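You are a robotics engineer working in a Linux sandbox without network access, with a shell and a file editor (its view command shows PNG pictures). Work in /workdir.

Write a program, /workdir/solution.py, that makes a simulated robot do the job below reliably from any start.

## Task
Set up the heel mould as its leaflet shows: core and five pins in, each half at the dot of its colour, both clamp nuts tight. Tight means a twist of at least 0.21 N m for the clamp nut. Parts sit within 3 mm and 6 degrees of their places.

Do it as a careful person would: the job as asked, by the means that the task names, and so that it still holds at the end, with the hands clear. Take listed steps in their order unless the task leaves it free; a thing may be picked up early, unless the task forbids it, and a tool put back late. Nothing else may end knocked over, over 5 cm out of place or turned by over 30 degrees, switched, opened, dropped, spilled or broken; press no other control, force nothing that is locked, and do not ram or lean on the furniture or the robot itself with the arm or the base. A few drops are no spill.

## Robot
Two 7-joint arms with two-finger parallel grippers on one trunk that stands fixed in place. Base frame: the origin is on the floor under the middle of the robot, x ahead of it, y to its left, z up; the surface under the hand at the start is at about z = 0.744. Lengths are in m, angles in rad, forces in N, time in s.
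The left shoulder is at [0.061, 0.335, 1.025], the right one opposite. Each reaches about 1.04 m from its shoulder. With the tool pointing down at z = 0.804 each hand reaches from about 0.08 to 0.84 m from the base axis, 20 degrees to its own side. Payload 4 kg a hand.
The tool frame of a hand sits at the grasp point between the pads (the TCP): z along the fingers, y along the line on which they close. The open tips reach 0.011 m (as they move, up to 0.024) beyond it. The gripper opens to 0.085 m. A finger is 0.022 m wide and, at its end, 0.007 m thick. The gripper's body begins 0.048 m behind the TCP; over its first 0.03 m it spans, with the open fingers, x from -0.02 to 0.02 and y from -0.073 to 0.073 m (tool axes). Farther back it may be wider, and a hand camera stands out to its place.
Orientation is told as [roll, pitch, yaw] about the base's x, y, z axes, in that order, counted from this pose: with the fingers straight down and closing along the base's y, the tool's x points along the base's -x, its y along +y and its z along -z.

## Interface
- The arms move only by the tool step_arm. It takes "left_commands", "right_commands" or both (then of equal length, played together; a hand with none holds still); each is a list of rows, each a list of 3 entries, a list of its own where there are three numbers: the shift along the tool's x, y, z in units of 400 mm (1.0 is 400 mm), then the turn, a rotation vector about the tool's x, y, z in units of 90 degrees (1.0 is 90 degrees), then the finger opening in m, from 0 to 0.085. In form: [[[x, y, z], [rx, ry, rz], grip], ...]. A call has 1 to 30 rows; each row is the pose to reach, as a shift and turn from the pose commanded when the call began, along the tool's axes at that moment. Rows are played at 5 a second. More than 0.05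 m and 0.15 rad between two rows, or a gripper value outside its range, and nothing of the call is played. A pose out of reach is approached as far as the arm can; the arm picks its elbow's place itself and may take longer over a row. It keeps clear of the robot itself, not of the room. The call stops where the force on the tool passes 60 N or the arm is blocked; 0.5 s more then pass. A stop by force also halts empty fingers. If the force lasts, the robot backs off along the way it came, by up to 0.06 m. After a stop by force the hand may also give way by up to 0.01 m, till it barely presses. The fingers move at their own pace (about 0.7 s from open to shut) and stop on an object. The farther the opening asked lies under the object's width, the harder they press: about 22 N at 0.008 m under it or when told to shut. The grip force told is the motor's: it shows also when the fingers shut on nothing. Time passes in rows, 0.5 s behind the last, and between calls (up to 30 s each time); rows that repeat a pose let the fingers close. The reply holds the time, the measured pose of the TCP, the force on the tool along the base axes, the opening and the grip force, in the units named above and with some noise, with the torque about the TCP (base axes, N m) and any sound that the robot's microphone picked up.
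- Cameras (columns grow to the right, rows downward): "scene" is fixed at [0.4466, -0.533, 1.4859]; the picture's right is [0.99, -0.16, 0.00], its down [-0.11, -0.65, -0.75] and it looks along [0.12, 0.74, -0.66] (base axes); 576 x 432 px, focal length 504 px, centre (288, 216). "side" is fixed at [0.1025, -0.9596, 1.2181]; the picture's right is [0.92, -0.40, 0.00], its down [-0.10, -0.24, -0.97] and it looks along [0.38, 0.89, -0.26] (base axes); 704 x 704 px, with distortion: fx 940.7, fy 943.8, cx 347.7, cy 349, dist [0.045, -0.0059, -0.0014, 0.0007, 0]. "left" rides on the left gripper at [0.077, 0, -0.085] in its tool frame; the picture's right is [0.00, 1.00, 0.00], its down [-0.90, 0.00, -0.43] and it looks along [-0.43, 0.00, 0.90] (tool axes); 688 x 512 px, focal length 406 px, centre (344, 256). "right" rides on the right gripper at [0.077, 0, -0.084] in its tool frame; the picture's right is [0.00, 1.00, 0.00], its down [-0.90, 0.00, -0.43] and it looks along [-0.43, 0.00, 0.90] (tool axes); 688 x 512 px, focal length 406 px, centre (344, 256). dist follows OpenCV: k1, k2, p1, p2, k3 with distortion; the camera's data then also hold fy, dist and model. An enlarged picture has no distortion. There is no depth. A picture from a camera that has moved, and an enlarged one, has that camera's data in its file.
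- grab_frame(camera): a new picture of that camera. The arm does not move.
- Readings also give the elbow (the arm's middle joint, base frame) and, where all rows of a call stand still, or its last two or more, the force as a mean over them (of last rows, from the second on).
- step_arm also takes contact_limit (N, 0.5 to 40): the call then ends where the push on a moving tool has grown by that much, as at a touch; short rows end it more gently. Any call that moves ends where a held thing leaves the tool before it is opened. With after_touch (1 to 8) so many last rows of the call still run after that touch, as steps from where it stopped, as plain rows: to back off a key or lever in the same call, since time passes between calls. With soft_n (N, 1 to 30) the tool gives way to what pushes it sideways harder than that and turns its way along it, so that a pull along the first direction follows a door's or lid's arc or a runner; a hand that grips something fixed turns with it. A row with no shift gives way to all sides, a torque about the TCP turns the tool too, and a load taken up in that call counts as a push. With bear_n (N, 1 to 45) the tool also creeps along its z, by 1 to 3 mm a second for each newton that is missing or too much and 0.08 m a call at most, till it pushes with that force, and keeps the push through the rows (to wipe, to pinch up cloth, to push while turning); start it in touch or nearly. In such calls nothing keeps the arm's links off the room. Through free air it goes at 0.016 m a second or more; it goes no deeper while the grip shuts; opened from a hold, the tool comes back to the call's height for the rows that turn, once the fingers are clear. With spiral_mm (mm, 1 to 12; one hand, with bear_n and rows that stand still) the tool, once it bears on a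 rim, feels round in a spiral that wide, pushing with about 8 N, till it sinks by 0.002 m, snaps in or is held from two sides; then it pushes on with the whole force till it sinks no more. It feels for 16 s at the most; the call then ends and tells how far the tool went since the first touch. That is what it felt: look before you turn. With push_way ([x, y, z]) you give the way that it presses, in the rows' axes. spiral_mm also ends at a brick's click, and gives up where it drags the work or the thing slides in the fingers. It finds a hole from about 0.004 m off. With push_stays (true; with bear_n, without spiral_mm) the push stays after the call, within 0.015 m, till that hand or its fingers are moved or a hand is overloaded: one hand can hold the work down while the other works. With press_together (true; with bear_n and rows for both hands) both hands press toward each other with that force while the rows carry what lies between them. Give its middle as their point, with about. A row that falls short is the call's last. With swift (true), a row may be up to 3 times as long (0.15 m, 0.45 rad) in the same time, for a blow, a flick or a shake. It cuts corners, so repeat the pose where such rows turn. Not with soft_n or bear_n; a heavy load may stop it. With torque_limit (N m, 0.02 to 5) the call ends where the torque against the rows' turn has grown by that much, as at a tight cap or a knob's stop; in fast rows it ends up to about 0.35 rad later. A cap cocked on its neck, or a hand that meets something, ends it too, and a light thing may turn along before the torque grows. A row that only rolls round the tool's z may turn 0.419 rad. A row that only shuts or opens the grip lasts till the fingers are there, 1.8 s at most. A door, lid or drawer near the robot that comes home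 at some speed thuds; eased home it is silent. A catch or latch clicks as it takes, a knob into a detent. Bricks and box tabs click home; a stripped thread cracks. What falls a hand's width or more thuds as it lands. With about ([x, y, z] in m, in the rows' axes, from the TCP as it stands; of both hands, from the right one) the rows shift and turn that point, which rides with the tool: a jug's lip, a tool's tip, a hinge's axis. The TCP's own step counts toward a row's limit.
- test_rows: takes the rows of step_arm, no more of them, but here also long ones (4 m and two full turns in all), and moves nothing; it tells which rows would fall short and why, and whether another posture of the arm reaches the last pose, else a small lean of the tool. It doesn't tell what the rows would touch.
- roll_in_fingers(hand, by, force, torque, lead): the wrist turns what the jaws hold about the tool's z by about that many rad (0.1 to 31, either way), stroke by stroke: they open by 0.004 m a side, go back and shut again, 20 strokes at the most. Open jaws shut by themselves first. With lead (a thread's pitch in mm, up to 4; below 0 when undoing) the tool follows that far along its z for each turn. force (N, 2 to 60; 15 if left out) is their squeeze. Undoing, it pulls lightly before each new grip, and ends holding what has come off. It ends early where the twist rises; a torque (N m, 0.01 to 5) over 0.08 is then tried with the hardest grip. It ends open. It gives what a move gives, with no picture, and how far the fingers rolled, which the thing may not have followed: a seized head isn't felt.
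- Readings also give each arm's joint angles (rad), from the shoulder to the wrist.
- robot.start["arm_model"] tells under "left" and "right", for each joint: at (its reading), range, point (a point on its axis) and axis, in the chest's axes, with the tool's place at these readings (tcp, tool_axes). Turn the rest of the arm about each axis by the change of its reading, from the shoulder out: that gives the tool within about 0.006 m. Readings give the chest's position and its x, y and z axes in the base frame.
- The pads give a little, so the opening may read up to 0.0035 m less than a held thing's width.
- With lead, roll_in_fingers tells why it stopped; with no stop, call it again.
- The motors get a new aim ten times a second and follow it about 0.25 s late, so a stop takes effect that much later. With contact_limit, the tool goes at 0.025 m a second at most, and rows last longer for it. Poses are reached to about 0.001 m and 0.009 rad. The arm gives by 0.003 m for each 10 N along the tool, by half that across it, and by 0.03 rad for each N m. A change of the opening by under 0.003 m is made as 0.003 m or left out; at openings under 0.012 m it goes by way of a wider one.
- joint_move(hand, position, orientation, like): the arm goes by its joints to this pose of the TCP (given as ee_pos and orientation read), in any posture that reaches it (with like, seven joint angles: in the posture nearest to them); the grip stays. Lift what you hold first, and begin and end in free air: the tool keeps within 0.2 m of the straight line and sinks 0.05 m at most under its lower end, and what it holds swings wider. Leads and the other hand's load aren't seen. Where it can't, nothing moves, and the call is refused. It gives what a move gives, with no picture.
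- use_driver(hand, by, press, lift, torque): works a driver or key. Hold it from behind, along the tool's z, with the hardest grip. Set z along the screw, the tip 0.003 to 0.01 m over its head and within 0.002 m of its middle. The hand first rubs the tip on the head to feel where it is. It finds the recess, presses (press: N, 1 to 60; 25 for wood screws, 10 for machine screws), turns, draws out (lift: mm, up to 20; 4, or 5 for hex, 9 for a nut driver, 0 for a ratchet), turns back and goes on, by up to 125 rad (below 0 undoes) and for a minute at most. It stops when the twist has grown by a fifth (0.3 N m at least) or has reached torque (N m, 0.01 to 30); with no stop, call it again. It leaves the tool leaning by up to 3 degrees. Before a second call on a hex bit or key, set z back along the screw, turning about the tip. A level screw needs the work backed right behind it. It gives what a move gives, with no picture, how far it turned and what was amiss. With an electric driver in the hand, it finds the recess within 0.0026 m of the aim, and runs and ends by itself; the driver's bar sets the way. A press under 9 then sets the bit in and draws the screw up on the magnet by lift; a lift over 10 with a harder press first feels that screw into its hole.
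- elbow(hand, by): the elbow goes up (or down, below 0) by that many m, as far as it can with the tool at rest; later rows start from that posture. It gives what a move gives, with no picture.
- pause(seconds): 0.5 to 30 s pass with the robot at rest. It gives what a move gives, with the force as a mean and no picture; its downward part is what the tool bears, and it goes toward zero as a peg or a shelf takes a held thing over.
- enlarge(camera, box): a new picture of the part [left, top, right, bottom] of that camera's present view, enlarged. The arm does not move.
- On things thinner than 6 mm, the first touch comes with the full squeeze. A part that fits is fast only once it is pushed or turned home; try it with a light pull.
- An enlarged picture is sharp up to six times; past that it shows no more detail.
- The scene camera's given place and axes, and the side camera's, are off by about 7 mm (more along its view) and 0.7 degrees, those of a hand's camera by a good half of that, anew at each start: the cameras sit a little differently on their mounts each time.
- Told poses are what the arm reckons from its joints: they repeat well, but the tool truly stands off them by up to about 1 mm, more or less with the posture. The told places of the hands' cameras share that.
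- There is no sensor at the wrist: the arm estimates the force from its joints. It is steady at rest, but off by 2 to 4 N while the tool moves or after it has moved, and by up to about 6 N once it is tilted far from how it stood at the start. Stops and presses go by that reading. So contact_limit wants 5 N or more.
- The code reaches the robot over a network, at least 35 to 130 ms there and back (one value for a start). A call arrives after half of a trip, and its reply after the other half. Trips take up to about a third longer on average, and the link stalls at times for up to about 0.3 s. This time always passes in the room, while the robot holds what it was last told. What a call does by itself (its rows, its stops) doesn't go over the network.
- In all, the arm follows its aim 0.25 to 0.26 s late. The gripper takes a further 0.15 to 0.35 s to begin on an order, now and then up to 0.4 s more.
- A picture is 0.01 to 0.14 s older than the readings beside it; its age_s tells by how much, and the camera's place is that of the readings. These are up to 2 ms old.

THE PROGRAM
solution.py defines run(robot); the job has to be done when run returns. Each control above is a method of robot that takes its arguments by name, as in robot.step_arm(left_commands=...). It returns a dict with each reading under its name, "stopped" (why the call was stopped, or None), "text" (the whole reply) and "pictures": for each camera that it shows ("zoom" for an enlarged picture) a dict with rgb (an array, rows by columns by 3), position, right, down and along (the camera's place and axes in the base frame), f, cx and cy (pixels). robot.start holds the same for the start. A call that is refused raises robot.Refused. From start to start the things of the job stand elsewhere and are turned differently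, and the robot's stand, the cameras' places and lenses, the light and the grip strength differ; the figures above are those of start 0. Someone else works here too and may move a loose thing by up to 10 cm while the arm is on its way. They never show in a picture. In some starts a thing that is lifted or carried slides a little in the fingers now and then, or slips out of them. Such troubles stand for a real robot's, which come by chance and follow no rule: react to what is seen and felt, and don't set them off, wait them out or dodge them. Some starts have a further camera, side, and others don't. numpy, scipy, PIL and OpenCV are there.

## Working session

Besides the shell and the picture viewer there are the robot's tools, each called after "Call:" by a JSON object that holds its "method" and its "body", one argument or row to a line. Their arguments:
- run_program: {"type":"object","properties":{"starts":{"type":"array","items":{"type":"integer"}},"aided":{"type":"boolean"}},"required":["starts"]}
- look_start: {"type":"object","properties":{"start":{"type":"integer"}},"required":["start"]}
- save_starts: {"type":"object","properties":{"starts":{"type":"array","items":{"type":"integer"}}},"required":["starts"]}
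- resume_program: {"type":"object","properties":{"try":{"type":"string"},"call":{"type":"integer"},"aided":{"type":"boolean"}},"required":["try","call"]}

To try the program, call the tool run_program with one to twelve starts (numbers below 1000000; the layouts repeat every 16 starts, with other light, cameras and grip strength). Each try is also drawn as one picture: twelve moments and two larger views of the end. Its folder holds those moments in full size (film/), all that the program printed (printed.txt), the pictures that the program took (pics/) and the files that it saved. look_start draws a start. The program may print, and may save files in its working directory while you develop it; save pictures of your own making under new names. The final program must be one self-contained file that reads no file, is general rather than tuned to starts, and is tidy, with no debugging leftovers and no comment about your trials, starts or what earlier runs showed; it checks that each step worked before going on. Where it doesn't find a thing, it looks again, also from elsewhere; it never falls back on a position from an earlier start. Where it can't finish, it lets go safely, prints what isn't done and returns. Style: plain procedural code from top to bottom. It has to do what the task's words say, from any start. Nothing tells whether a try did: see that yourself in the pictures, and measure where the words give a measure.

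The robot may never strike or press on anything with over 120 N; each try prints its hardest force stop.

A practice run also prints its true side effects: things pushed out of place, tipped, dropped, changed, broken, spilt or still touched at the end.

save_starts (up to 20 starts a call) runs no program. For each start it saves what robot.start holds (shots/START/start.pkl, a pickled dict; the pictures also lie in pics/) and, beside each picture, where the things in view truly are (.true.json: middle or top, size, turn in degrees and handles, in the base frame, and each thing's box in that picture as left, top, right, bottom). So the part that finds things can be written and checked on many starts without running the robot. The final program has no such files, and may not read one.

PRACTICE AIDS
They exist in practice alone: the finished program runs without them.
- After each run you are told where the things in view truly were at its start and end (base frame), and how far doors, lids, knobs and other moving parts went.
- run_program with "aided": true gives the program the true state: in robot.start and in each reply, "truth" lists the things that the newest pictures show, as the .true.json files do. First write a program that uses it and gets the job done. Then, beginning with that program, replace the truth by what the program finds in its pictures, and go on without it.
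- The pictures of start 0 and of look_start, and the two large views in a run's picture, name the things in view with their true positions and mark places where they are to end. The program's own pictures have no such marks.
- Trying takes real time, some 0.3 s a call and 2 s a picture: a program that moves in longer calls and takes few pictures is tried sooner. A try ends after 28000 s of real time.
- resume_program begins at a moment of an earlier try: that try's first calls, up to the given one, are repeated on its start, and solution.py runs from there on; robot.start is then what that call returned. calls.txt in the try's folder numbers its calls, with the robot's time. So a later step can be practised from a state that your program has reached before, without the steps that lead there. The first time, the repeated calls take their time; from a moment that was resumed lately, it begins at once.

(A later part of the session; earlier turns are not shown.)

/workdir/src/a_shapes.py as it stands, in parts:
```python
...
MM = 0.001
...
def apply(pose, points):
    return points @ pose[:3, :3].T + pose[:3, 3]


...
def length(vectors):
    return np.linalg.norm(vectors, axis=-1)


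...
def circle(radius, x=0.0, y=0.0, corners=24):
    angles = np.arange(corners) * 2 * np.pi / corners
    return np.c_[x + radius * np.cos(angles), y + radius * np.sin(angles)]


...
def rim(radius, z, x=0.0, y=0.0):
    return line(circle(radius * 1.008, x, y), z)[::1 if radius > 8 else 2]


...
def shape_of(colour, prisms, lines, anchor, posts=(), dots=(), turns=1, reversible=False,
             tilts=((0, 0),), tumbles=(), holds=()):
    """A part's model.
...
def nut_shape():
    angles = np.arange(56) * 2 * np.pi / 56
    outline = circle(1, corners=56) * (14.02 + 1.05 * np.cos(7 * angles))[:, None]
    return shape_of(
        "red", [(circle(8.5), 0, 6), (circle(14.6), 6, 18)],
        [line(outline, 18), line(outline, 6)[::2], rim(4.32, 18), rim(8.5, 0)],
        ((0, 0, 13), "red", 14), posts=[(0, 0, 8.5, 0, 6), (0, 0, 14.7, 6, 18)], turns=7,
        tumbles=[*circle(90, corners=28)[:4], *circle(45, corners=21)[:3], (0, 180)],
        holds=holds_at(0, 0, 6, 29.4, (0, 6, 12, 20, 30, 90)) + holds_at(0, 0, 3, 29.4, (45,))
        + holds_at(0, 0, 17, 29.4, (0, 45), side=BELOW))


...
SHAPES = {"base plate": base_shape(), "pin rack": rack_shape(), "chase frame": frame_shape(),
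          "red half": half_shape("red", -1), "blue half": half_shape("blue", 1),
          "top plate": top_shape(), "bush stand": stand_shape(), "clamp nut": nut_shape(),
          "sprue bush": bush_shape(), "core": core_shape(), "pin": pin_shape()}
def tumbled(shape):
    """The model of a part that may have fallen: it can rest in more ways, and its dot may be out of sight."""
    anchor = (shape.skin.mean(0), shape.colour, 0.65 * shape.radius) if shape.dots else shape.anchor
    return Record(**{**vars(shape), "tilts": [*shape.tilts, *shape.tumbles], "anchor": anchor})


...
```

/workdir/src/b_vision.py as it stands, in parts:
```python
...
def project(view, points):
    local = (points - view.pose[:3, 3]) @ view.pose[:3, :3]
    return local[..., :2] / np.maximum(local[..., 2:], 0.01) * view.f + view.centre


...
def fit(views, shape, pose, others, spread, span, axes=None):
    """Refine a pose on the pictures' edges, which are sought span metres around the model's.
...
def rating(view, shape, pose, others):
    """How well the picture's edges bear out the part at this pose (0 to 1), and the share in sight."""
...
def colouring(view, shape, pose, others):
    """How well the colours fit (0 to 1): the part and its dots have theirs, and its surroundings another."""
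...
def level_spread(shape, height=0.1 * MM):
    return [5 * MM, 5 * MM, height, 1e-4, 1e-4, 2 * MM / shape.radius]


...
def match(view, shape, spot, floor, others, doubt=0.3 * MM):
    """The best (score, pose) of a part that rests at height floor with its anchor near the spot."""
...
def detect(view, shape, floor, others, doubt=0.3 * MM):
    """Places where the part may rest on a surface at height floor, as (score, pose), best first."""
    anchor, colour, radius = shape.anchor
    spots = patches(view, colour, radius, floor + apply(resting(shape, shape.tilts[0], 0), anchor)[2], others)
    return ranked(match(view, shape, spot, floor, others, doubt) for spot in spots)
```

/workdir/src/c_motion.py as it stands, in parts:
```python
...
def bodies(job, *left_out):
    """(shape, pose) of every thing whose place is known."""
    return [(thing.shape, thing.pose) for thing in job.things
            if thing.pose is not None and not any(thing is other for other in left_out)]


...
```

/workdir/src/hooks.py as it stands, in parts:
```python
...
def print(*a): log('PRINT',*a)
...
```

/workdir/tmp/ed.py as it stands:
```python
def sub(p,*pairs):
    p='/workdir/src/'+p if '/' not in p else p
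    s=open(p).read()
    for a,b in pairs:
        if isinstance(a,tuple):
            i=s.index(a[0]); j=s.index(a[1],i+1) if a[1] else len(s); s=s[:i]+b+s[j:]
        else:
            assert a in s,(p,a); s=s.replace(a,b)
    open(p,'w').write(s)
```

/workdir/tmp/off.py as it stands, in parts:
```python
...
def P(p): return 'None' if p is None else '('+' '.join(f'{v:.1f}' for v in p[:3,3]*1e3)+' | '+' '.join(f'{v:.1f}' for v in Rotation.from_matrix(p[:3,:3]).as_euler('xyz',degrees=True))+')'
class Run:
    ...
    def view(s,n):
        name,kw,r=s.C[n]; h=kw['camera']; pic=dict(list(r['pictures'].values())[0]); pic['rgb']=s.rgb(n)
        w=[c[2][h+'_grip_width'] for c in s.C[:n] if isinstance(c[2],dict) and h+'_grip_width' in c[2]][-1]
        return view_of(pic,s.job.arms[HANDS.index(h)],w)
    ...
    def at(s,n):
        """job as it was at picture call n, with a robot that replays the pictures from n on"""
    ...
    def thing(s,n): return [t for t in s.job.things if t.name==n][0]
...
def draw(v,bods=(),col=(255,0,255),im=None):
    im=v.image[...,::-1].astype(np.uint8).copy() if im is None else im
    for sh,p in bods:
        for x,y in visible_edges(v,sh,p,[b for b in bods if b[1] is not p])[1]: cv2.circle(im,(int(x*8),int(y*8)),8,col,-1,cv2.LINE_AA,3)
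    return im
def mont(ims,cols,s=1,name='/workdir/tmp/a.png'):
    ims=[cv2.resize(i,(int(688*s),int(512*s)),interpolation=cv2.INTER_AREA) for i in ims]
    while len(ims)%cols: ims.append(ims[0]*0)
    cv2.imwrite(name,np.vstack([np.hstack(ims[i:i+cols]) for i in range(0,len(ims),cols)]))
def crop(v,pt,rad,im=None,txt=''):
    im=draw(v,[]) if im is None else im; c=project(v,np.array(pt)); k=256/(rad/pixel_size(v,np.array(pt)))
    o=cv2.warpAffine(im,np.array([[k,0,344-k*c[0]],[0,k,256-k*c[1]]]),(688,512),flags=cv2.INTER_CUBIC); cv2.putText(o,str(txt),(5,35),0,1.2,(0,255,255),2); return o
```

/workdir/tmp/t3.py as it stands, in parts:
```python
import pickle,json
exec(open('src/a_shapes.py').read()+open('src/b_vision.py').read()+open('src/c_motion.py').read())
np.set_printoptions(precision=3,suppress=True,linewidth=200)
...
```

View /workdir/tmp/a.png

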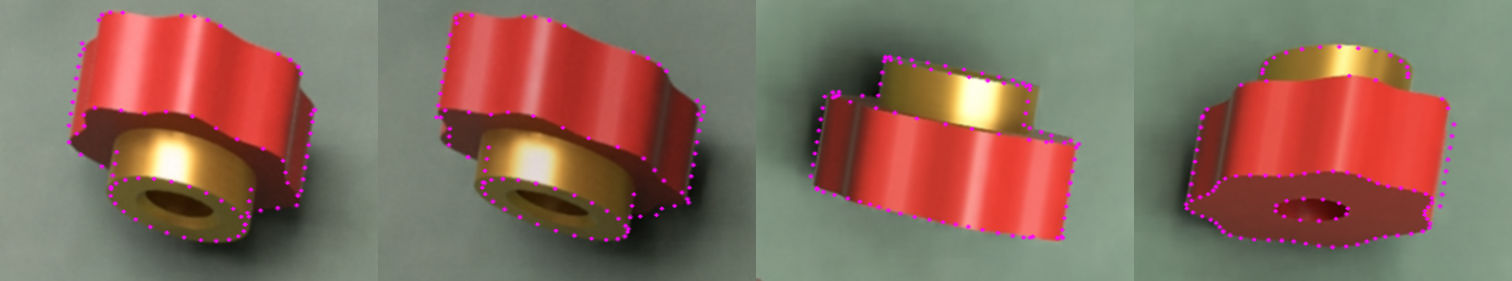

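```bash
cd /workdir && export OMP_NUM_THREADS=1 OPENBLAS_NUM_THREADS=1 && cat > tmp/e.py <<'E'
exec(open('/workdir/tmp/ed.py').read())
sub('a_shapes.py',('(circle(8.5), 0, 6)','(circle(8.8, corners=12), 0, 6)'),('rim(8.5, 0)]','rim(8.8, 0), rim(4.5, 0)]'),
('posts=[(0, 0, 8.5, 0, 6), (0, 0, 14.7, 6, 18)], turns=7,','turns=7,\n        posts=[(0, 0, 8.8, 0, 6)] + [(x, y, 3.4, 6, 18) for x, y in circle(11.7, corners=7)],'))
E
python3 tmp/e.py; python3 tmp/q.py | tail -8; cat > tmp/q.py <<'E'
exec(open('/workdir/tmp/off.py').read())
r=Run(20,20); j=r.at(394); ims=[]
for n in (393,394,404,419,420,425):
    v=r.view(n); t0=time.time(); s=tumbled(SHAPES['clamp nut']); sc,p=detect(v,s,j.floor,bodies(j))[0] if n in(393,419) else match(v,s,np.array([0.346,0.112,0.764]),j.floor,[]); print(n,round(sc,2),P(p),round(time.time()-t0,1))
E
python3 tmp/q.py; grep -h "sprue bush\|WEAK" runs/021_start1/log.txt | head -3
```

```text
[86, 79, 56, 57, 56, 52, 50, 44, 46, 47, 56, 62, 74]
(344.8 99.5 764.1 | 90.0 0.0 170.4) 0.8766233766233767 0.5267468094825745
[92, 84, 68, 63, 57, 50, 44, 46, 45, 50, 59, 72, 86]
(344.5 99.4 764.1 | 90.0 -0.0 170.6) 0.8116883116883118 0.5205696821212769
[93, 87, 79, 67, 76, 74, 78, 81, 80, 81, 83, 85, 81]
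(344.5 99.5 764.1 | 90.0 -0.0 170.6) 0.8766233766233767 0.5599920153617859
[100, 83, 61, 51, 51, 52, 47, 49, 46, 53, 63, 75, 92]
(344.5 99.4 764.1 | 90.0 0.0 170.6) 0.8424908424908426 0.5644834637641907
393 0.8 (344.5 99.5 764.1 | 90.0 0.0 171.2) 0.5
394 0.74 (344.6 99.6 764.0 | 90.0 0.0 170.5) 0.7
404 0.75 (344.5 99.4 764.0 | 90.0 -0.0 170.6) 0.7
419 0.95 (344.2 99.5 764.1 | 90.0 -0.0 170.3) 1.9
420 0.82 (344.5 99.5 764.1 | 90.0 -0.0 170.6) 0.7
425 0.84 (344.5 99.4 764.2 | 90.0 0.0 170.6) 0.7
[77 156s] sprue bush 0.63 (547.0 -398.9 734.2 | -0.0 -0.0 -0.0) err [ 1.   0.1 -0. ] tilt 0 yaw 176.0
[77 156s] WEAK sprue bush 0.63
```

```bash
cd /workdir && export OMP_NUM_THREADS=1 OPENBLAS_NUM_THREADS=1 && sed -i 's/circle(90, corners=28)\[:4\]/circle(90, corners=35)[:5]/' src/a_shapes.py && cat > tmp/q.py <<'E'
exec(open('/workdir/tmp/off.py').read())
ims=[]; s=SHAPES['sprue bush']
for run,st,lo,hi in ((21,1,0,77),(20,17,0,70),(20,17,490,510)):
    r=Run(run,st); p0=r.thing('sprue bush').pose
    for n in [n for n in r.zooms if lo<n<hi]:
        j=r.at(n); v=r.view(n); m=apply(p0,s.middle)
        if length(project(v,m)-v.size/2)<90 and v.f>1500:
            sc,p=match(v,s,m,j.floor,[]); print(run,n,round(sc,2),rating(v,s,p,[]),colouring(v,s,p,[]),P(p)); ims.append(crop(v,m,0.022,draw(v,[(s,p)]),n))
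mont(ims[:8],4,0.5)
E
python3 tmp/q.py
```

```text
Traceback (most recent call last):
  File "/workdir/tmp/q.py", line 9, in <module>
    mont(ims[:8],4,0.5)
    ~~~~^^^^^^^^^^^^^^^
  File "<string>", line 44, in mont
ValueError: need at least one array to concatenate
```

View /workdir/tmp/a.png

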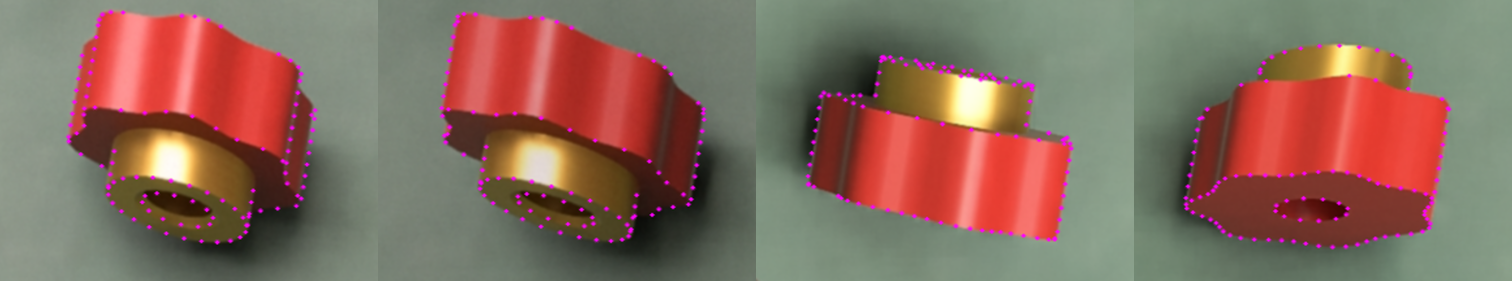

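```bash
cd /workdir && export OMP_NUM_THREADS=1 OPENBLAS_NUM_THREADS=1 && sed -i 's/if length(project(v,m)-v.size\/2)<90 and v.f>1500:/if in_picture(v,project(v,m)):/' tmp/q.py && python3 tmp/q.py
```

```text
21 29 0.13 (np.float32(0.5951079), np.float64(0.1927710843373494)) 0.9041950113378685 (543.1 -404.2 759.8 | -180.0 -0.0 -180.0)
21 44 0.63 (np.float32(0.71804595), np.float64(0.9080459770114943)) 0.8747332287244284 (547.0 -398.9 734.2 | -0.0 -0.0 0.0)
21 47 0.63 (np.float32(0.72540957), np.float64(0.9080459770114943)) 0.8703797079892275 (547.0 -398.8 734.2 | -0.0 0.0 0.0)
21 54 0.61 (np.float32(0.75581396), np.float64(1.0)) 0.808435726270919 (547.6 -399.3 734.2 | 0.0 0.0 -0.0)
21 61 0.56 (np.float32(0.65669906), np.float64(1.0)) 0.8593355567633942 (545.2 -397.9 759.8 | -180.0 -0.0 -180.0)
20 29 0.63 (np.float32(0.6896552), np.float64(1.0)) 0.9122521333233206 (546.9 -399.3 740.4 | -0.0 -0.0 -0.0)
20 34 0.73 (np.float32(0.79394686), np.float64(1.0)) 0.9220160175577568 (546.7 -399.4 740.4 | -0.0 -0.0 0.0)
20 36 0.69 (np.float32(0.7854483), np.float64(0.9310344827586207)) 0.8725969935282069 (546.7 -399.3 740.4 | 0.0 -0.0 0.0)
20 498 0.64 (np.float32(0.72773945), np.float64(1.0)) 0.8792353830813981 (544.2 -396.9 766.0 | -180.0 -0.0 180.0)
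20 500 0.8 (np.float32(0.90697676), np.float64(1.0)) 0.8789221804031014 (545.2 -395.7 740.4 | -0.0 -0.0 0.0)
20 503 0.68 (np.float32(0.7356322), np.float64(1.0)) 0.9223261087724328 (544.4 -395.1 740.5 | 0.0 -0.0 0.0)
20 506 0.73 (np.float32(0.77990955), np.float64(1.0)) 0.936578079824939 (544.3 -395.1 740.4 | 0.0 -0.0 0.0)
```

View /workdir/tmp/a.png

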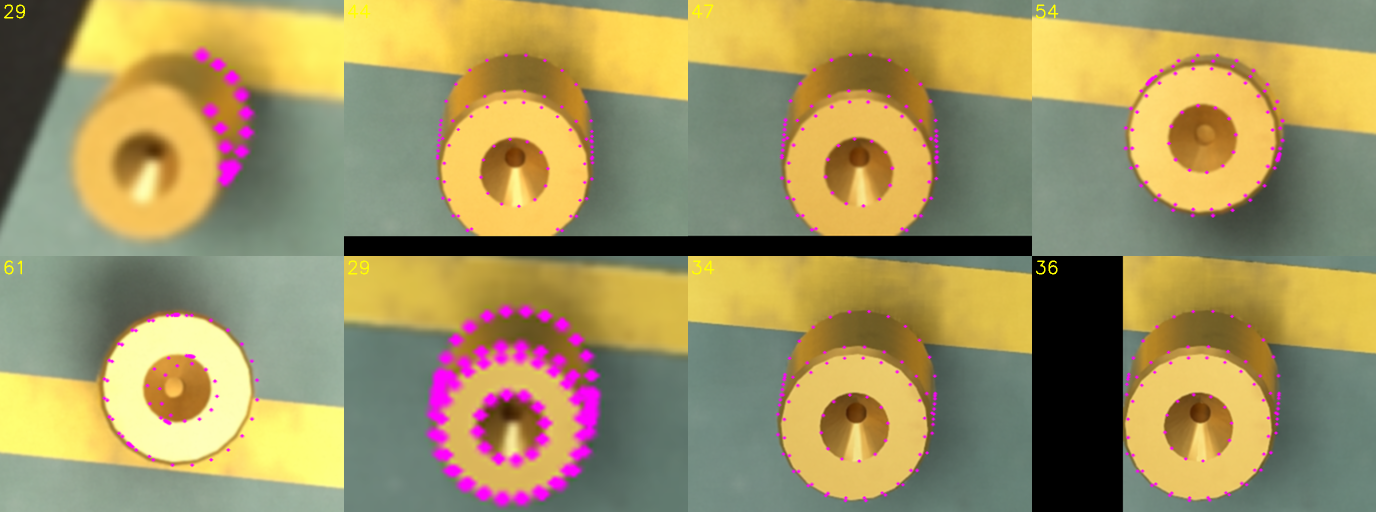

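```bash
cd /workdir && export OMP_NUM_THREADS=1 OPENBLAS_NUM_THREADS=1 && cat > tmp/q.py <<'E'
exec(open('/workdir/tmp/off.py').read())
D=[]; s=SHAPES['sprue bush']
for run,st in ((21,1),(20,17),(20,0),(20,16),(20,18),(20,19),(20,20),(21,21),(21,22),(21,24),(21,27)):
    r=Run(run,st); p0=r.thing('sprue bush').pose; fl=r.job.floor; k=0
    for n in [n for n in r.zooms if n<90]:
        v=r.view(n); m=apply(p0,s.middle)
        if length(project(v,m)-v.size/2)<200 and v.f>1500 and k<2: D.append((v,p0)); k+=1
print(len(D))
def mk(a):
    tip,th,stem,hz,R,cz,top,H,cone=a
    return shape_of("brass",[(circle(tip),0,th),(circle(stem),th,hz),(circle(R),hz,H-cz),(circle(top),H-cz,H)],[rim(tip,0),rim(stem,hz),rim(R,hz),rim(R,H-cz),rim(top,H),rim(cone,H)],((0,0,16),"brass",13),posts=[(0,0,stem,th,hz),(0,0,R,hz,H-cz)],turns=0)
def sc(a):
    s=mk(a); return np.array([rating(v,s,fit([v],s,p,[],level_spread(s,0.3*MM),1.2*MM),[])[0] for v,p in D])
a=np.array([4.8,1.2,6,13.5,13,1.2,11.8,25.6,5.6]); best=sc(a).mean(); print(best)
for step in (.6,.3,.3,.15,.15):
    for i in range(9):
        for d in (step,-step):
            b=a.copy(); b[i]+=d
            if b[5]<0.2 or b[1]<.2: continue
            x=sc(b).mean()
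            if x>best+.002: a,best=b,x; break
    print(a,best)
print(sc(a))
E
python3 tmp/q.py
```

```text
19
0.7645974
[ 4.2  1.2  6.  13.5 13.   1.2 12.4 25.6  5.6] 0.86007386
[ 4.2  0.9  6.  13.5 13.   0.9 12.1 25.6  5.6] 0.8963649
[ 4.2  0.9  6.  13.5 13.   0.9 12.1 25.6  5.6] 0.8963649
[ 4.2  0.9  6.  13.5 13.   0.9 12.1 25.6  5.6] 0.8963649
[ 4.2  0.9  6.  13.5 13.   0.9 12.1 25.6  5.6] 0.8963649
[0.912 0.893 0.921 0.964 0.963 0.412 0.953 0.874 0.933 0.933 1.    0.88  0.966 0.876 0.902 0.875 0.885 0.913 0.976]
```

```bash
cd /workdir && wc -l src/*.py && cat src/a_shapes.py
```

```text
  368 src/a_shapes.py
  304 src/b_vision.py
  248 src/c_motion.py
  350 src/d_sight.py
   28 src/drops.py
   95 src/e_plan.py
  192 src/f_handle.py
  114 src/g_job.py
   31 src/hooks.py
   26 src/lab.py
   68 src/z_debug.py
 1824 total
"""Set up the heel mould: core, five pins, chase frame, two halves, top plate, bush, two nuts.

Things are found by fitting their edges to pictures from the hand cameras. Poses are 4 x 4
matrices in the robot's base frame, in metres; drawings of the parts are in millimetres.
"""
import re
from itertools import product
from types import SimpleNamespace as Record

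import cv2
import numpy as np
from scipy.optimize import least_squares
from scipy.sparse.csgraph import connected_components
from scipy.spatial import ConvexHull, cKDTree
from scipy.spatial.transform import Rotation

MM = 0.001
DEG = np.pi / 180
HANDS = ("left", "right")
UP = np.array([0.0, 0.0, 1.0])


# ---------------------------------------------------------------- poses

def pose_of(shift=(0, 0, 0), turn=(0, 0, 0)):
    pose = np.eye(4)
    pose[:3, :3] = cv2.Rodrigues(np.array(turn, float))[0]
    pose[:3, 3] = shift
    return pose


def yawed(angle):
    return pose_of(turn=(0, 0, angle))


def shifted(pose, shift):
    return pose_of(shift) @ pose


def raised(pose, height):
    return shifted(pose, height * UP)


def inverse(pose):
    return np.linalg.inv(pose)


def apply(pose, points):
    return points @ pose[:3, :3].T + pose[:3, 3]


def turn_between(a, b):
    """Rotation vector, in the axes of pose a, that turns a into b."""
    return Rotation.from_matrix(a[:3, :3].T @ b[:3, :3]).as_rotvec()


def length(vectors):
    return np.linalg.norm(vectors, axis=-1)


def unit(vectors):
    return vectors / (length(vectors)[..., None] + 1e-12)


DOWN = pose_of(turn=(0, np.pi, 0))
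BELOW = pose_of()
SIDEWAYS = pose_of(turn=(np.pi / 2, 0, 0))


# ---------------------------------------------------------------- the gripper's shape

def solid_of(corners):
    planes = np.unique(ConvexHull(corners).equations.round(6), axis=0)
    return Record(corners=corners, planes=planes)


def tip_reach(opening):
    """How far the fingertips stand beyond the TCP; they swing on links 57 mm long."""
    return np.sqrt(0.057 ** 2 - (opening / 2 - 0.006) ** 2) - 0.033


def gripper_boxes(opening):
    """(low, high) corners in the tool frame: six boxes of the fingers, then the hand."""
    gap, tip = opening / 2 / MM, tip_reach(opening) / MM
    finger = [((-11, gap, tip - 38), (11, gap + 7, tip)),
              ((-8, gap + 7, tip - 38), (8, gap + 14, tip - 6)),
              ((-17, max(gap - 12, min(gap, 6)), -50), (17, min(gap + 42, 76), tip - 38))]
    other = [((x0, -y1, z0), (x1, -y0, z1)) for (x0, y0, z0), (x1, y1, z1) in finger]
    hand = [((-20, -74, -100), (20, 74, -48)), ((-40, -40, -300), (40, 40, -98)),
            ((35, -15, -125), (92, 15, -83)), ((35, -15, -125), (100, 15, -98)),
            ((-56, -15, -123), (-30, 15, -83)), ((30, -49, -175), (83, 49, -138))]
    return MM * np.array(finger + other + hand)


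def fingers_shape(opening):
    """What the fingers hide in a picture: pad, back and links, as outlines from the fingertip's inner edge."""
    inner = max(-12, min(0, 6 - opening / 2 / MM))
    pieces = [(11.8, [(-0.5, 0.8), (7.8, 0.8), (7.8, -38), (-0.5, -38)]),
              (8.5, [(7, -5), (10, -5), (15, -11), (15, -38), (7, -38)]),
              (18, [(inner, -37), (24, -37), (40, -62), (inner, -62)])]
    solids = [solid_of(MM * np.array([(x, side * y, z) for x in (-width, width) for y, z in outline])
                       + (0, side * opening / 2, tip_reach(opening))) for width, outline in pieces for side in (-1, 1)]
    return Record(solids=solids, middle=np.zeros(3), radius=0.1)


def box_corners(boxes):
    picks = np.array([(i, j, k) for i in (0, 1) for j in (0, 1) for k in (0, 1)])
    return boxes[:, picks, (0, 1, 2)]


def gaps(points, tool, boxes):
    """The least distance of the points from each box of the tool, below 0 if one is inside."""
    local = (points - tool[:3, 3]) @ tool[:3, :3]
    result = np.full(len(boxes), 0.02)
    local = local[((local > boxes[:, 0].min(0) - 0.02) & (local < boxes[:, 1].max(0) + 0.02)).all(axis=1)]
    for i, (low, high) in enumerate(boxes):
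        level = local[(local[:, 2] > low[2] - 0.02) & (local[:, 2] < high[2] + 0.02)]
        if len(level):
            result[i] = min(0.02, np.maximum(low - level, level - high).max(axis=1).min())
    return result


def lowest(tool, boxes):
    return apply(tool, box_corners(boxes))[..., 2].min()


# ---------------------------------------------------------------- drawings of the parts
# The mould's frame: origin on top of the base plate, x towards the pocket's round end,
# y towards the blue dot. Every other part has its origin on its underside.

PLATE_HEIGHT = 22.2 * MM
PIN_HOLES = [(-20.3, 17.6), (-20.3, -17.6), (22.0, 0.0), (11.5, 16.3), (11.5, -16.3)]
STUDS = [(65.0, 0.0), (-65.0, 0.0)]
RACK_HOLES = [(32.0 * i, 0.0) for i in range(-2, 3)]


def circle(radius, x=0.0, y=0.0, corners=24):
    angles = np.arange(corners) * 2 * np.pi / corners
    return np.c_[x + radius * np.cos(angles), y + radius * np.sin(angles)]


def mirrored(half):
    return np.array(list(half) + [(x, -y) for x, y in half[::-1] if y], float)


def slab(x, y, cut_x=0.0, cut_y=0.0):
    corners = [(x, y - cut_y), (x - cut_x, y), (cut_x - x, y), (-x, y - cut_y)]
    return mirrored(list(dict.fromkeys(corners)))


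def line(outline, z, pitch=4.0):
    """Points along a closed outline, each with its direction."""
    rows = []
    for a, b in zip(outline, np.roll(outline, -1, axis=0)):
        count = max(1, int(length(b - a) / pitch))
        rows += [[*(a + (b - a) * (i + 0.5) / count), z, *unit(b - a), 0] for i in range(count)]
    return np.array(rows)


def rim(radius, z, x=0.0, y=0.0):
    return line(circle(radius * 1.008, x, y), z)[::1 if radius > 8 else 2]


def skin_of(outline, low, high):
    """Points on the faces of a convex prism, each with its outward normal."""
    pitch = min(3.0, np.ptp(outline, axis=0).min() / 3)
    border = line(outline, 0, 3.0)
    outward = np.c_[border[:, 4], -border[:, 3], border[:, 5]]
    outward *= np.sign(((border[:, :2] - outline.mean(0)) * outward[:, :2]).sum(1))[:, None]
    rows = [np.c_[border[:, :3] + z * UP, outward]
            for z in np.linspace(low, high, int((high - low) / 5) + 2)]
    xs, ys = (np.arange(a + pitch / 2, b, pitch) for a, b in zip(outline.min(0), outline.max(0)))
    contour = outline.astype(np.float32)
    inner = [(x, y) for x in xs for y in ys if cv2.pointPolygonTest(contour, (x, y), True) > 0.5]
    rows += [np.array([(x, y, z, 0, 0, way) for x, y in inner]) for z, way in ((low, -1), (high, 1))]
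    return np.vstack(rows)


def holds_at(x, y, level, width, leans=(0, 6, 12, 20, 30), flips=(0, 180), side=DOWN, aside=None):
    """Grips that close along the part's y, turned by the flips and leaning either way.

    The fingertips' leading corner comes down to the level, so far aside of (x, y).
    """
    holds = []
    for flip in flips:
        for lean in sorted({way * lean for lean in leans for way in (-1, 1)}):
            corner = -np.copysign(MM, lean)
            offset = aside or np.interp(abs(lean), (0, 10, 20, 30, 45, 60, 90), (11, 8, 5, 4, 4, -1, -7))
            tool = (pose_of(MM * np.array([x, y, level])) @ yawed(flip * DEG) @ side
                    @ pose_of((corner * offset, 0, 0), (0, lean * DEG, 0))
                    @ pose_of((-corner * 11, 0, -tip_reach(width * MM))))
            holds.append(Record(tool=tool, width=width * MM, spot=(x * MM, y * MM)))
    return holds


def shape_of(colour, prisms, lines, anchor, posts=(), dots=(), turns=1, reversible=False,
             tilts=((0, 0),), tumbles=(), holds=()):
    """A part's model.

    prisms: convex (outline, low, high). lines: its edges. posts: upright cylinders or corners
    (x, y, radius, low, high). anchor: (point, colour, radius) of a patch that is easy to spot.
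    dots: (point, colour). turns: its symmetry about z, 0 if round. reversible: the same upside
    down. tilts: turns about x and y at which it may be laid out. tumbles: those at which it may
    also rest after a fall, the handiest first. holds: the ways to grip it.
    """
    prisms = [(np.array(outline, float), low, high) for outline, low, high in prisms]
    solids = [solid_of(MM * np.array([(x, y, z) for x, y in outline for z in (low, high)]))
              for outline, low, high in prisms]
    corners = np.vstack([solid.corners for solid in solids])
    middle = (corners.min(0) + corners.max(0)) / 2
    skin = np.vstack([skin_of(*prism) for prism in prisms])
    edges = np.vstack(lines)
    return Record(colour=colour, solids=solids, corners=corners, middle=middle,
                  radius=length(corners - middle).max(), skin=MM * skin[:, :3], normals=skin[:, 3:],
                  edges=np.c_[MM * edges[:, :3], edges[:, 3:]], posts=MM * np.array(posts),
                  anchor=(MM * np.array(anchor[0]), anchor[1], MM * anchor[2]),
                  dots=[(MM * np.array(point), shade) for point, shade in dots],
                  turns=turns, reversible=reversible, tilts=tilts, tumbles=tumbles,
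                  holds=[hold for hold in holds
                         if gaps(MM * skin[:, :3], hold.tool, gripper_boxes(hold.width + 5 * MM)).min() > 0])


def base_shape():
    outline = slab(105, 75, 8, 8)
    bolts = [(circle(6, x, y, 6), 0, 4) for x in (-92, 92) for y in (-61, 61)]
    studs = [(circle(radius, x, y, 12), low, high) for x, y in STUDS
             for radius, low, high in ((5.6, 0, 24), (4.1, 24, 54))]
    return shape_of(
        "grey", [(outline, -22, 0)] + bolts + studs,
        [line(outline, 0, 8), rim(4, 0, 0, 64), rim(4, 0, 0, -64)]
        + [rim(3.4, 0, x, y) for x, y in PIN_HOLES] + [rim(2.9, 54, x, y) for x, y in STUDS],
        ((0, -64, 0), "red", 4), dots=[((0, -64, 0), "red"), ((0, 64, 0), "blue")])


def core_shape():
    outline = mirrored([(-21.3, 11.85), (-1.0, 12.7), (5.4, 11.75), (10.1, 9.05), (13.15, 4.85), (14.15, 0)])
    face = mirrored([(-19.25, 10.75), (-1.3, 11.5), (4.35, 10.65), (8.5, 8.2), (11.2, 4.4), (12.1, 0)])
    return shape_of(
        "brass", [(outline, 1.75, 24.25), (face, 0, 26)],
        [line(face, 26, 2), line(outline, 24.25, 2), line(outline, 1.75, 2)],
        ((-3.5, 0, 15), "brass", 15), posts=[(-21.3, y, 0, 2, 24) for y in (-11.85, 11.85)],
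        reversible=True, tumbles=[(90, 0), (0, -90)],
        holds=holds_at(-3, 0, 14, 25.4) + holds_at(-3, 0, 6, 25.4, (45, 90))
        + holds_at(-3.6, 0, 8, 35.4, (0, 12, 30, 45, 90), (90, 270))
        + holds_at(-3.6, -5, 13, 26, (0, 20, 90), (0,), SIDEWAYS))


def pin_shape():
    """A pin that lies is gripped no deeper than it is thick: across its middle or an end, or from end to end."""
    holds = holds_at(0, 0, 21, 4, flips=(0,))
    for lean in (45, 60):
        holds += holds_at(0, 0, 26 - 22 * np.sin(lean * DEG), 4, (lean,), (0,), aside=22 * np.cos(lean * DEG) - 1.4)
    for place in (-1, 0, 1):
        holds += holds_at(0, 0, 4 + 16 * place, 4, (90,), (0,), aside=-1.4)
        holds += holds_at(8 * place, -1.4, 15, 30, (0,), (0,), SIDEWAYS)
    return shape_of(
        "grey", [(circle(2, corners=12), 0.7, 29.3), (circle(1.3, corners=12), 0, 30)],
        [rim(1.3, 0), line(circle(2), 0.7), rim(2, 29.3), rim(1.3, 30)],
        ((0, 0, 15), "grey", 8), posts=[(0, 0, 2, 1, 29)], turns=0, tilts=[(0, 90)], holds=holds)


def frame_shape():
    outline = slab(82.1, 51.8, 30.1, 21.8)
    end = mirrored([(82.1, 30), (52, 51.8), (43.6, 51.8)])
    bar = np.array([(-43.6, 40.6), (43.6, 40.6), (43.6, 51.8), (-43.6, 51.8)])
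    return shape_of(
        "blue", [(piece * side, 0, 13) for piece in (end, bar) for side in (-1, 1)],
        [line(outline, 13, 5), line(outline, 0, 8), line(slab(43.6, 40.6), 0, 6)]
        + [rim(5.9, 13, x, y) for x, y in STUDS],
        ((0, 0, 10), "blue", 75), turns=2,
        holds=holds_at(0, 46.2, 2, 11.2, leans=(0, 6, 12, 20)))


def half_shape(colour, side):
    arc = [(4.5 + 25.4 * np.sin(a), 25.4 * np.cos(a)) for a in np.linspace(0, np.pi / 2, 7)]
    cavity = [(-30.2, 23.6)] + arc
    outline = [(-30.2, 0)] + cavity + [(42.8, 0), (42.8, 39.7), (-42.8, 39.7), (-42.8, 0)]
    pieces = [[a, b, (b[0], 39.7), (a[0], 39.7)] for a, b in zip(cavity[:4], cavity[1:5])]
    pieces += [[a, b, (42.8, b[1]), (42.8, a[1])] for a, b in zip(cavity[4:], cavity[5:])]
    pieces += [[cavity[4], (42.8, cavity[4][1]), (42.8, 39.7), (cavity[4][0], 39.7)],
               [(-42.8, 0), (-30.2, 0), (-30.2, 39.7), (-42.8, 39.7)]]
    outline = np.array(outline) * (1, side)
    dot = (0, 32.6 * side, 26)
    return shape_of(
        "grey", [(np.array(piece) * (1, side), 0, 26) for piece in pieces],
        [line(outline, 26, 3), line(outline, 0, 9), rim(4, 26, *dot[:2])],
        (dot, colour, 4), dots=[(dot, colour)],
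        tumbles=[(-90 * side, 0), (0, 90), (0, -90), (0, 180), (90 * side, 0)],
        holds=holds_at(-4.4, 32.3 * side, 15.5, 15) + holds_at(-36.5, 7 * side, 8, 12.6, flips=(90, 270))
        + holds_at(-4.4, 32.3 * side, 4, 15, (45,)) + holds_at(-4.4, 32.3 * side, 22, 15, (0, 45), side=BELOW)
        + holds_at(-36.5, 10 * side, 4, 12.6, (45,), (90, 270))
        + holds_at(-36.5, 10 * side, 22, 12.6, (45,), (90, 270), BELOW)
        + holds_at(0, 20 * side, 13, 26, (0, 45), (90 - 90 * side,), SIDEWAYS))


def top_shape():
    outline = slab(82.1, 29.1, 10.1, 10.1)
    return shape_of(
        "grey", [(outline, 0, 14)],
        [line(outline, 14), line(outline, 0, 12), rim(7.4, 14)] + [rim(5.75, 14, x, y) for x, y in STUDS],
        ((0, 0, 14), "grey", 40), turns=2, holds=holds_at(0, 0, 2.5, 58.2, leans=(0, 6, 12, 20)))


def bush_shape():
    return shape_of(
        "brass", [(circle(4.8), 0, 1.2), (circle(6), 1.2, 13.5), (circle(13), 13.5, 24.4), (circle(11.8), 24.4, 25.6)],
        [rim(4.8, 0), rim(6, 13.5), rim(13, 13.5), rim(13, 24.4), rim(11.8, 25.6), rim(5.6, 25.6)],
        ((0, 0, 16), "brass", 13), posts=[(0, 0, 6, 1.2, 13.5), (0, 0, 13, 13.5, 24.4)],
        turns=0, tilts=((0, 0), (0, 61), (0, 90), (0, 180)),
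        holds=holds_at(0, 0, 15, 26, (0, 10, 20, 30, 45, 60, 90), (0,))
        + holds_at(0, 0, 24, 26, (0, 20, 45), (0,), BELOW))


def nut_shape():
    angles = np.arange(56) * 2 * np.pi / 56
    outline = circle(1, corners=56) * (14.02 + 1.05 * np.cos(7 * angles))[:, None]
    return shape_of(
        "red", [(circle(8.8, corners=12), 0, 6), (circle(14.6), 6, 18)],
        [line(outline, 18), line(outline, 6)[::2], rim(4.32, 18), rim(8.8, 0), rim(4.5, 0)],
        ((0, 0, 13), "red", 14), turns=7,
        posts=[(0, 0, 8.8, 0, 6)] + [(x, y, 3.4, 6, 18) for x, y in circle(11.7, corners=7)],
        tumbles=[*circle(90, corners=35)[:5], *circle(45, corners=21)[:3], (0, 180)],
        holds=holds_at(0, 0, 6, 29.4, (0, 6, 12, 20, 30, 90)) + holds_at(0, 0, 3, 29.4, (45,))
        + holds_at(0, 0, 17, 29.4, (0, 45), side=BELOW))


def rack_shape():
    return shape_of(
        "wood", [(slab(80, 15), 0, 16)],
        [line(slab(80, 15), 16), line(slab(80, 15), 0, 8)] + [rim(3.25, 16, x, y) for x, y in RACK_HOLES],
        ((0, 0, 12), "wood", 55), turns=2)


def stand_shape():
    return shape_of(
        "wood", [(slab(20, 20), 0, 20)], [line(slab(20, 20), 20), line(slab(20, 20), 0, 8), rim(7, 20)],
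        ((0, 0, 12), "wood", 22), turns=4)


SHAPES = {"base plate": base_shape(), "pin rack": rack_shape(), "chase frame": frame_shape(),
          "red half": half_shape("red", -1), "blue half": half_shape("blue", 1),
          "top plate": top_shape(), "bush stand": stand_shape(), "clamp nut": nut_shape(),
          "sprue bush": bush_shape(), "core": core_shape(), "pin": pin_shape()}


def tumbled(shape):
    """The model of a part that may have fallen: it can rest in more ways, and its dot may be out of sight."""
    anchor = (shape.skin.mean(0), shape.colour, 0.65 * shape.radius) if shape.dots else shape.anchor
    return Record(**{**vars(shape), "tilts": [*shape.tilts, *shape.tumbles], "anchor": anchor})


def resting(shape, tilt, yaw):
    """Pose of a part that rests on the plane z = 0 with its middle over the origin."""
    pose = yawed(yaw) @ pose_of(turn=np.r_[tilt, 0] * DEG)
    return shifted(pose, -np.r_[apply(pose, shape.middle)[:2], apply(pose, shape.corners)[:, 2].min()])


def yaws_of(shape, tilt, step):
    """Angles about the vertical, a step apart, at which a part that rests at this tilt looks different."""
    turns = shape.turns if length(tilt) % 180 == 0 else 1
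    return np.arange(0, 2 * np.pi / turns, step) if turns else [0]


def twins(shape, pose):
    """The poses in which a part looks and fits the same."""
    count = shape.turns or 24
    flip = pose_of(2 * shape.middle * UP, (np.pi, 0, 0))
    return [side @ yawed(2 * np.pi * i / count) for side in [pose, pose @ flip][:1 + shape.reversible] for i in range(count)]
```

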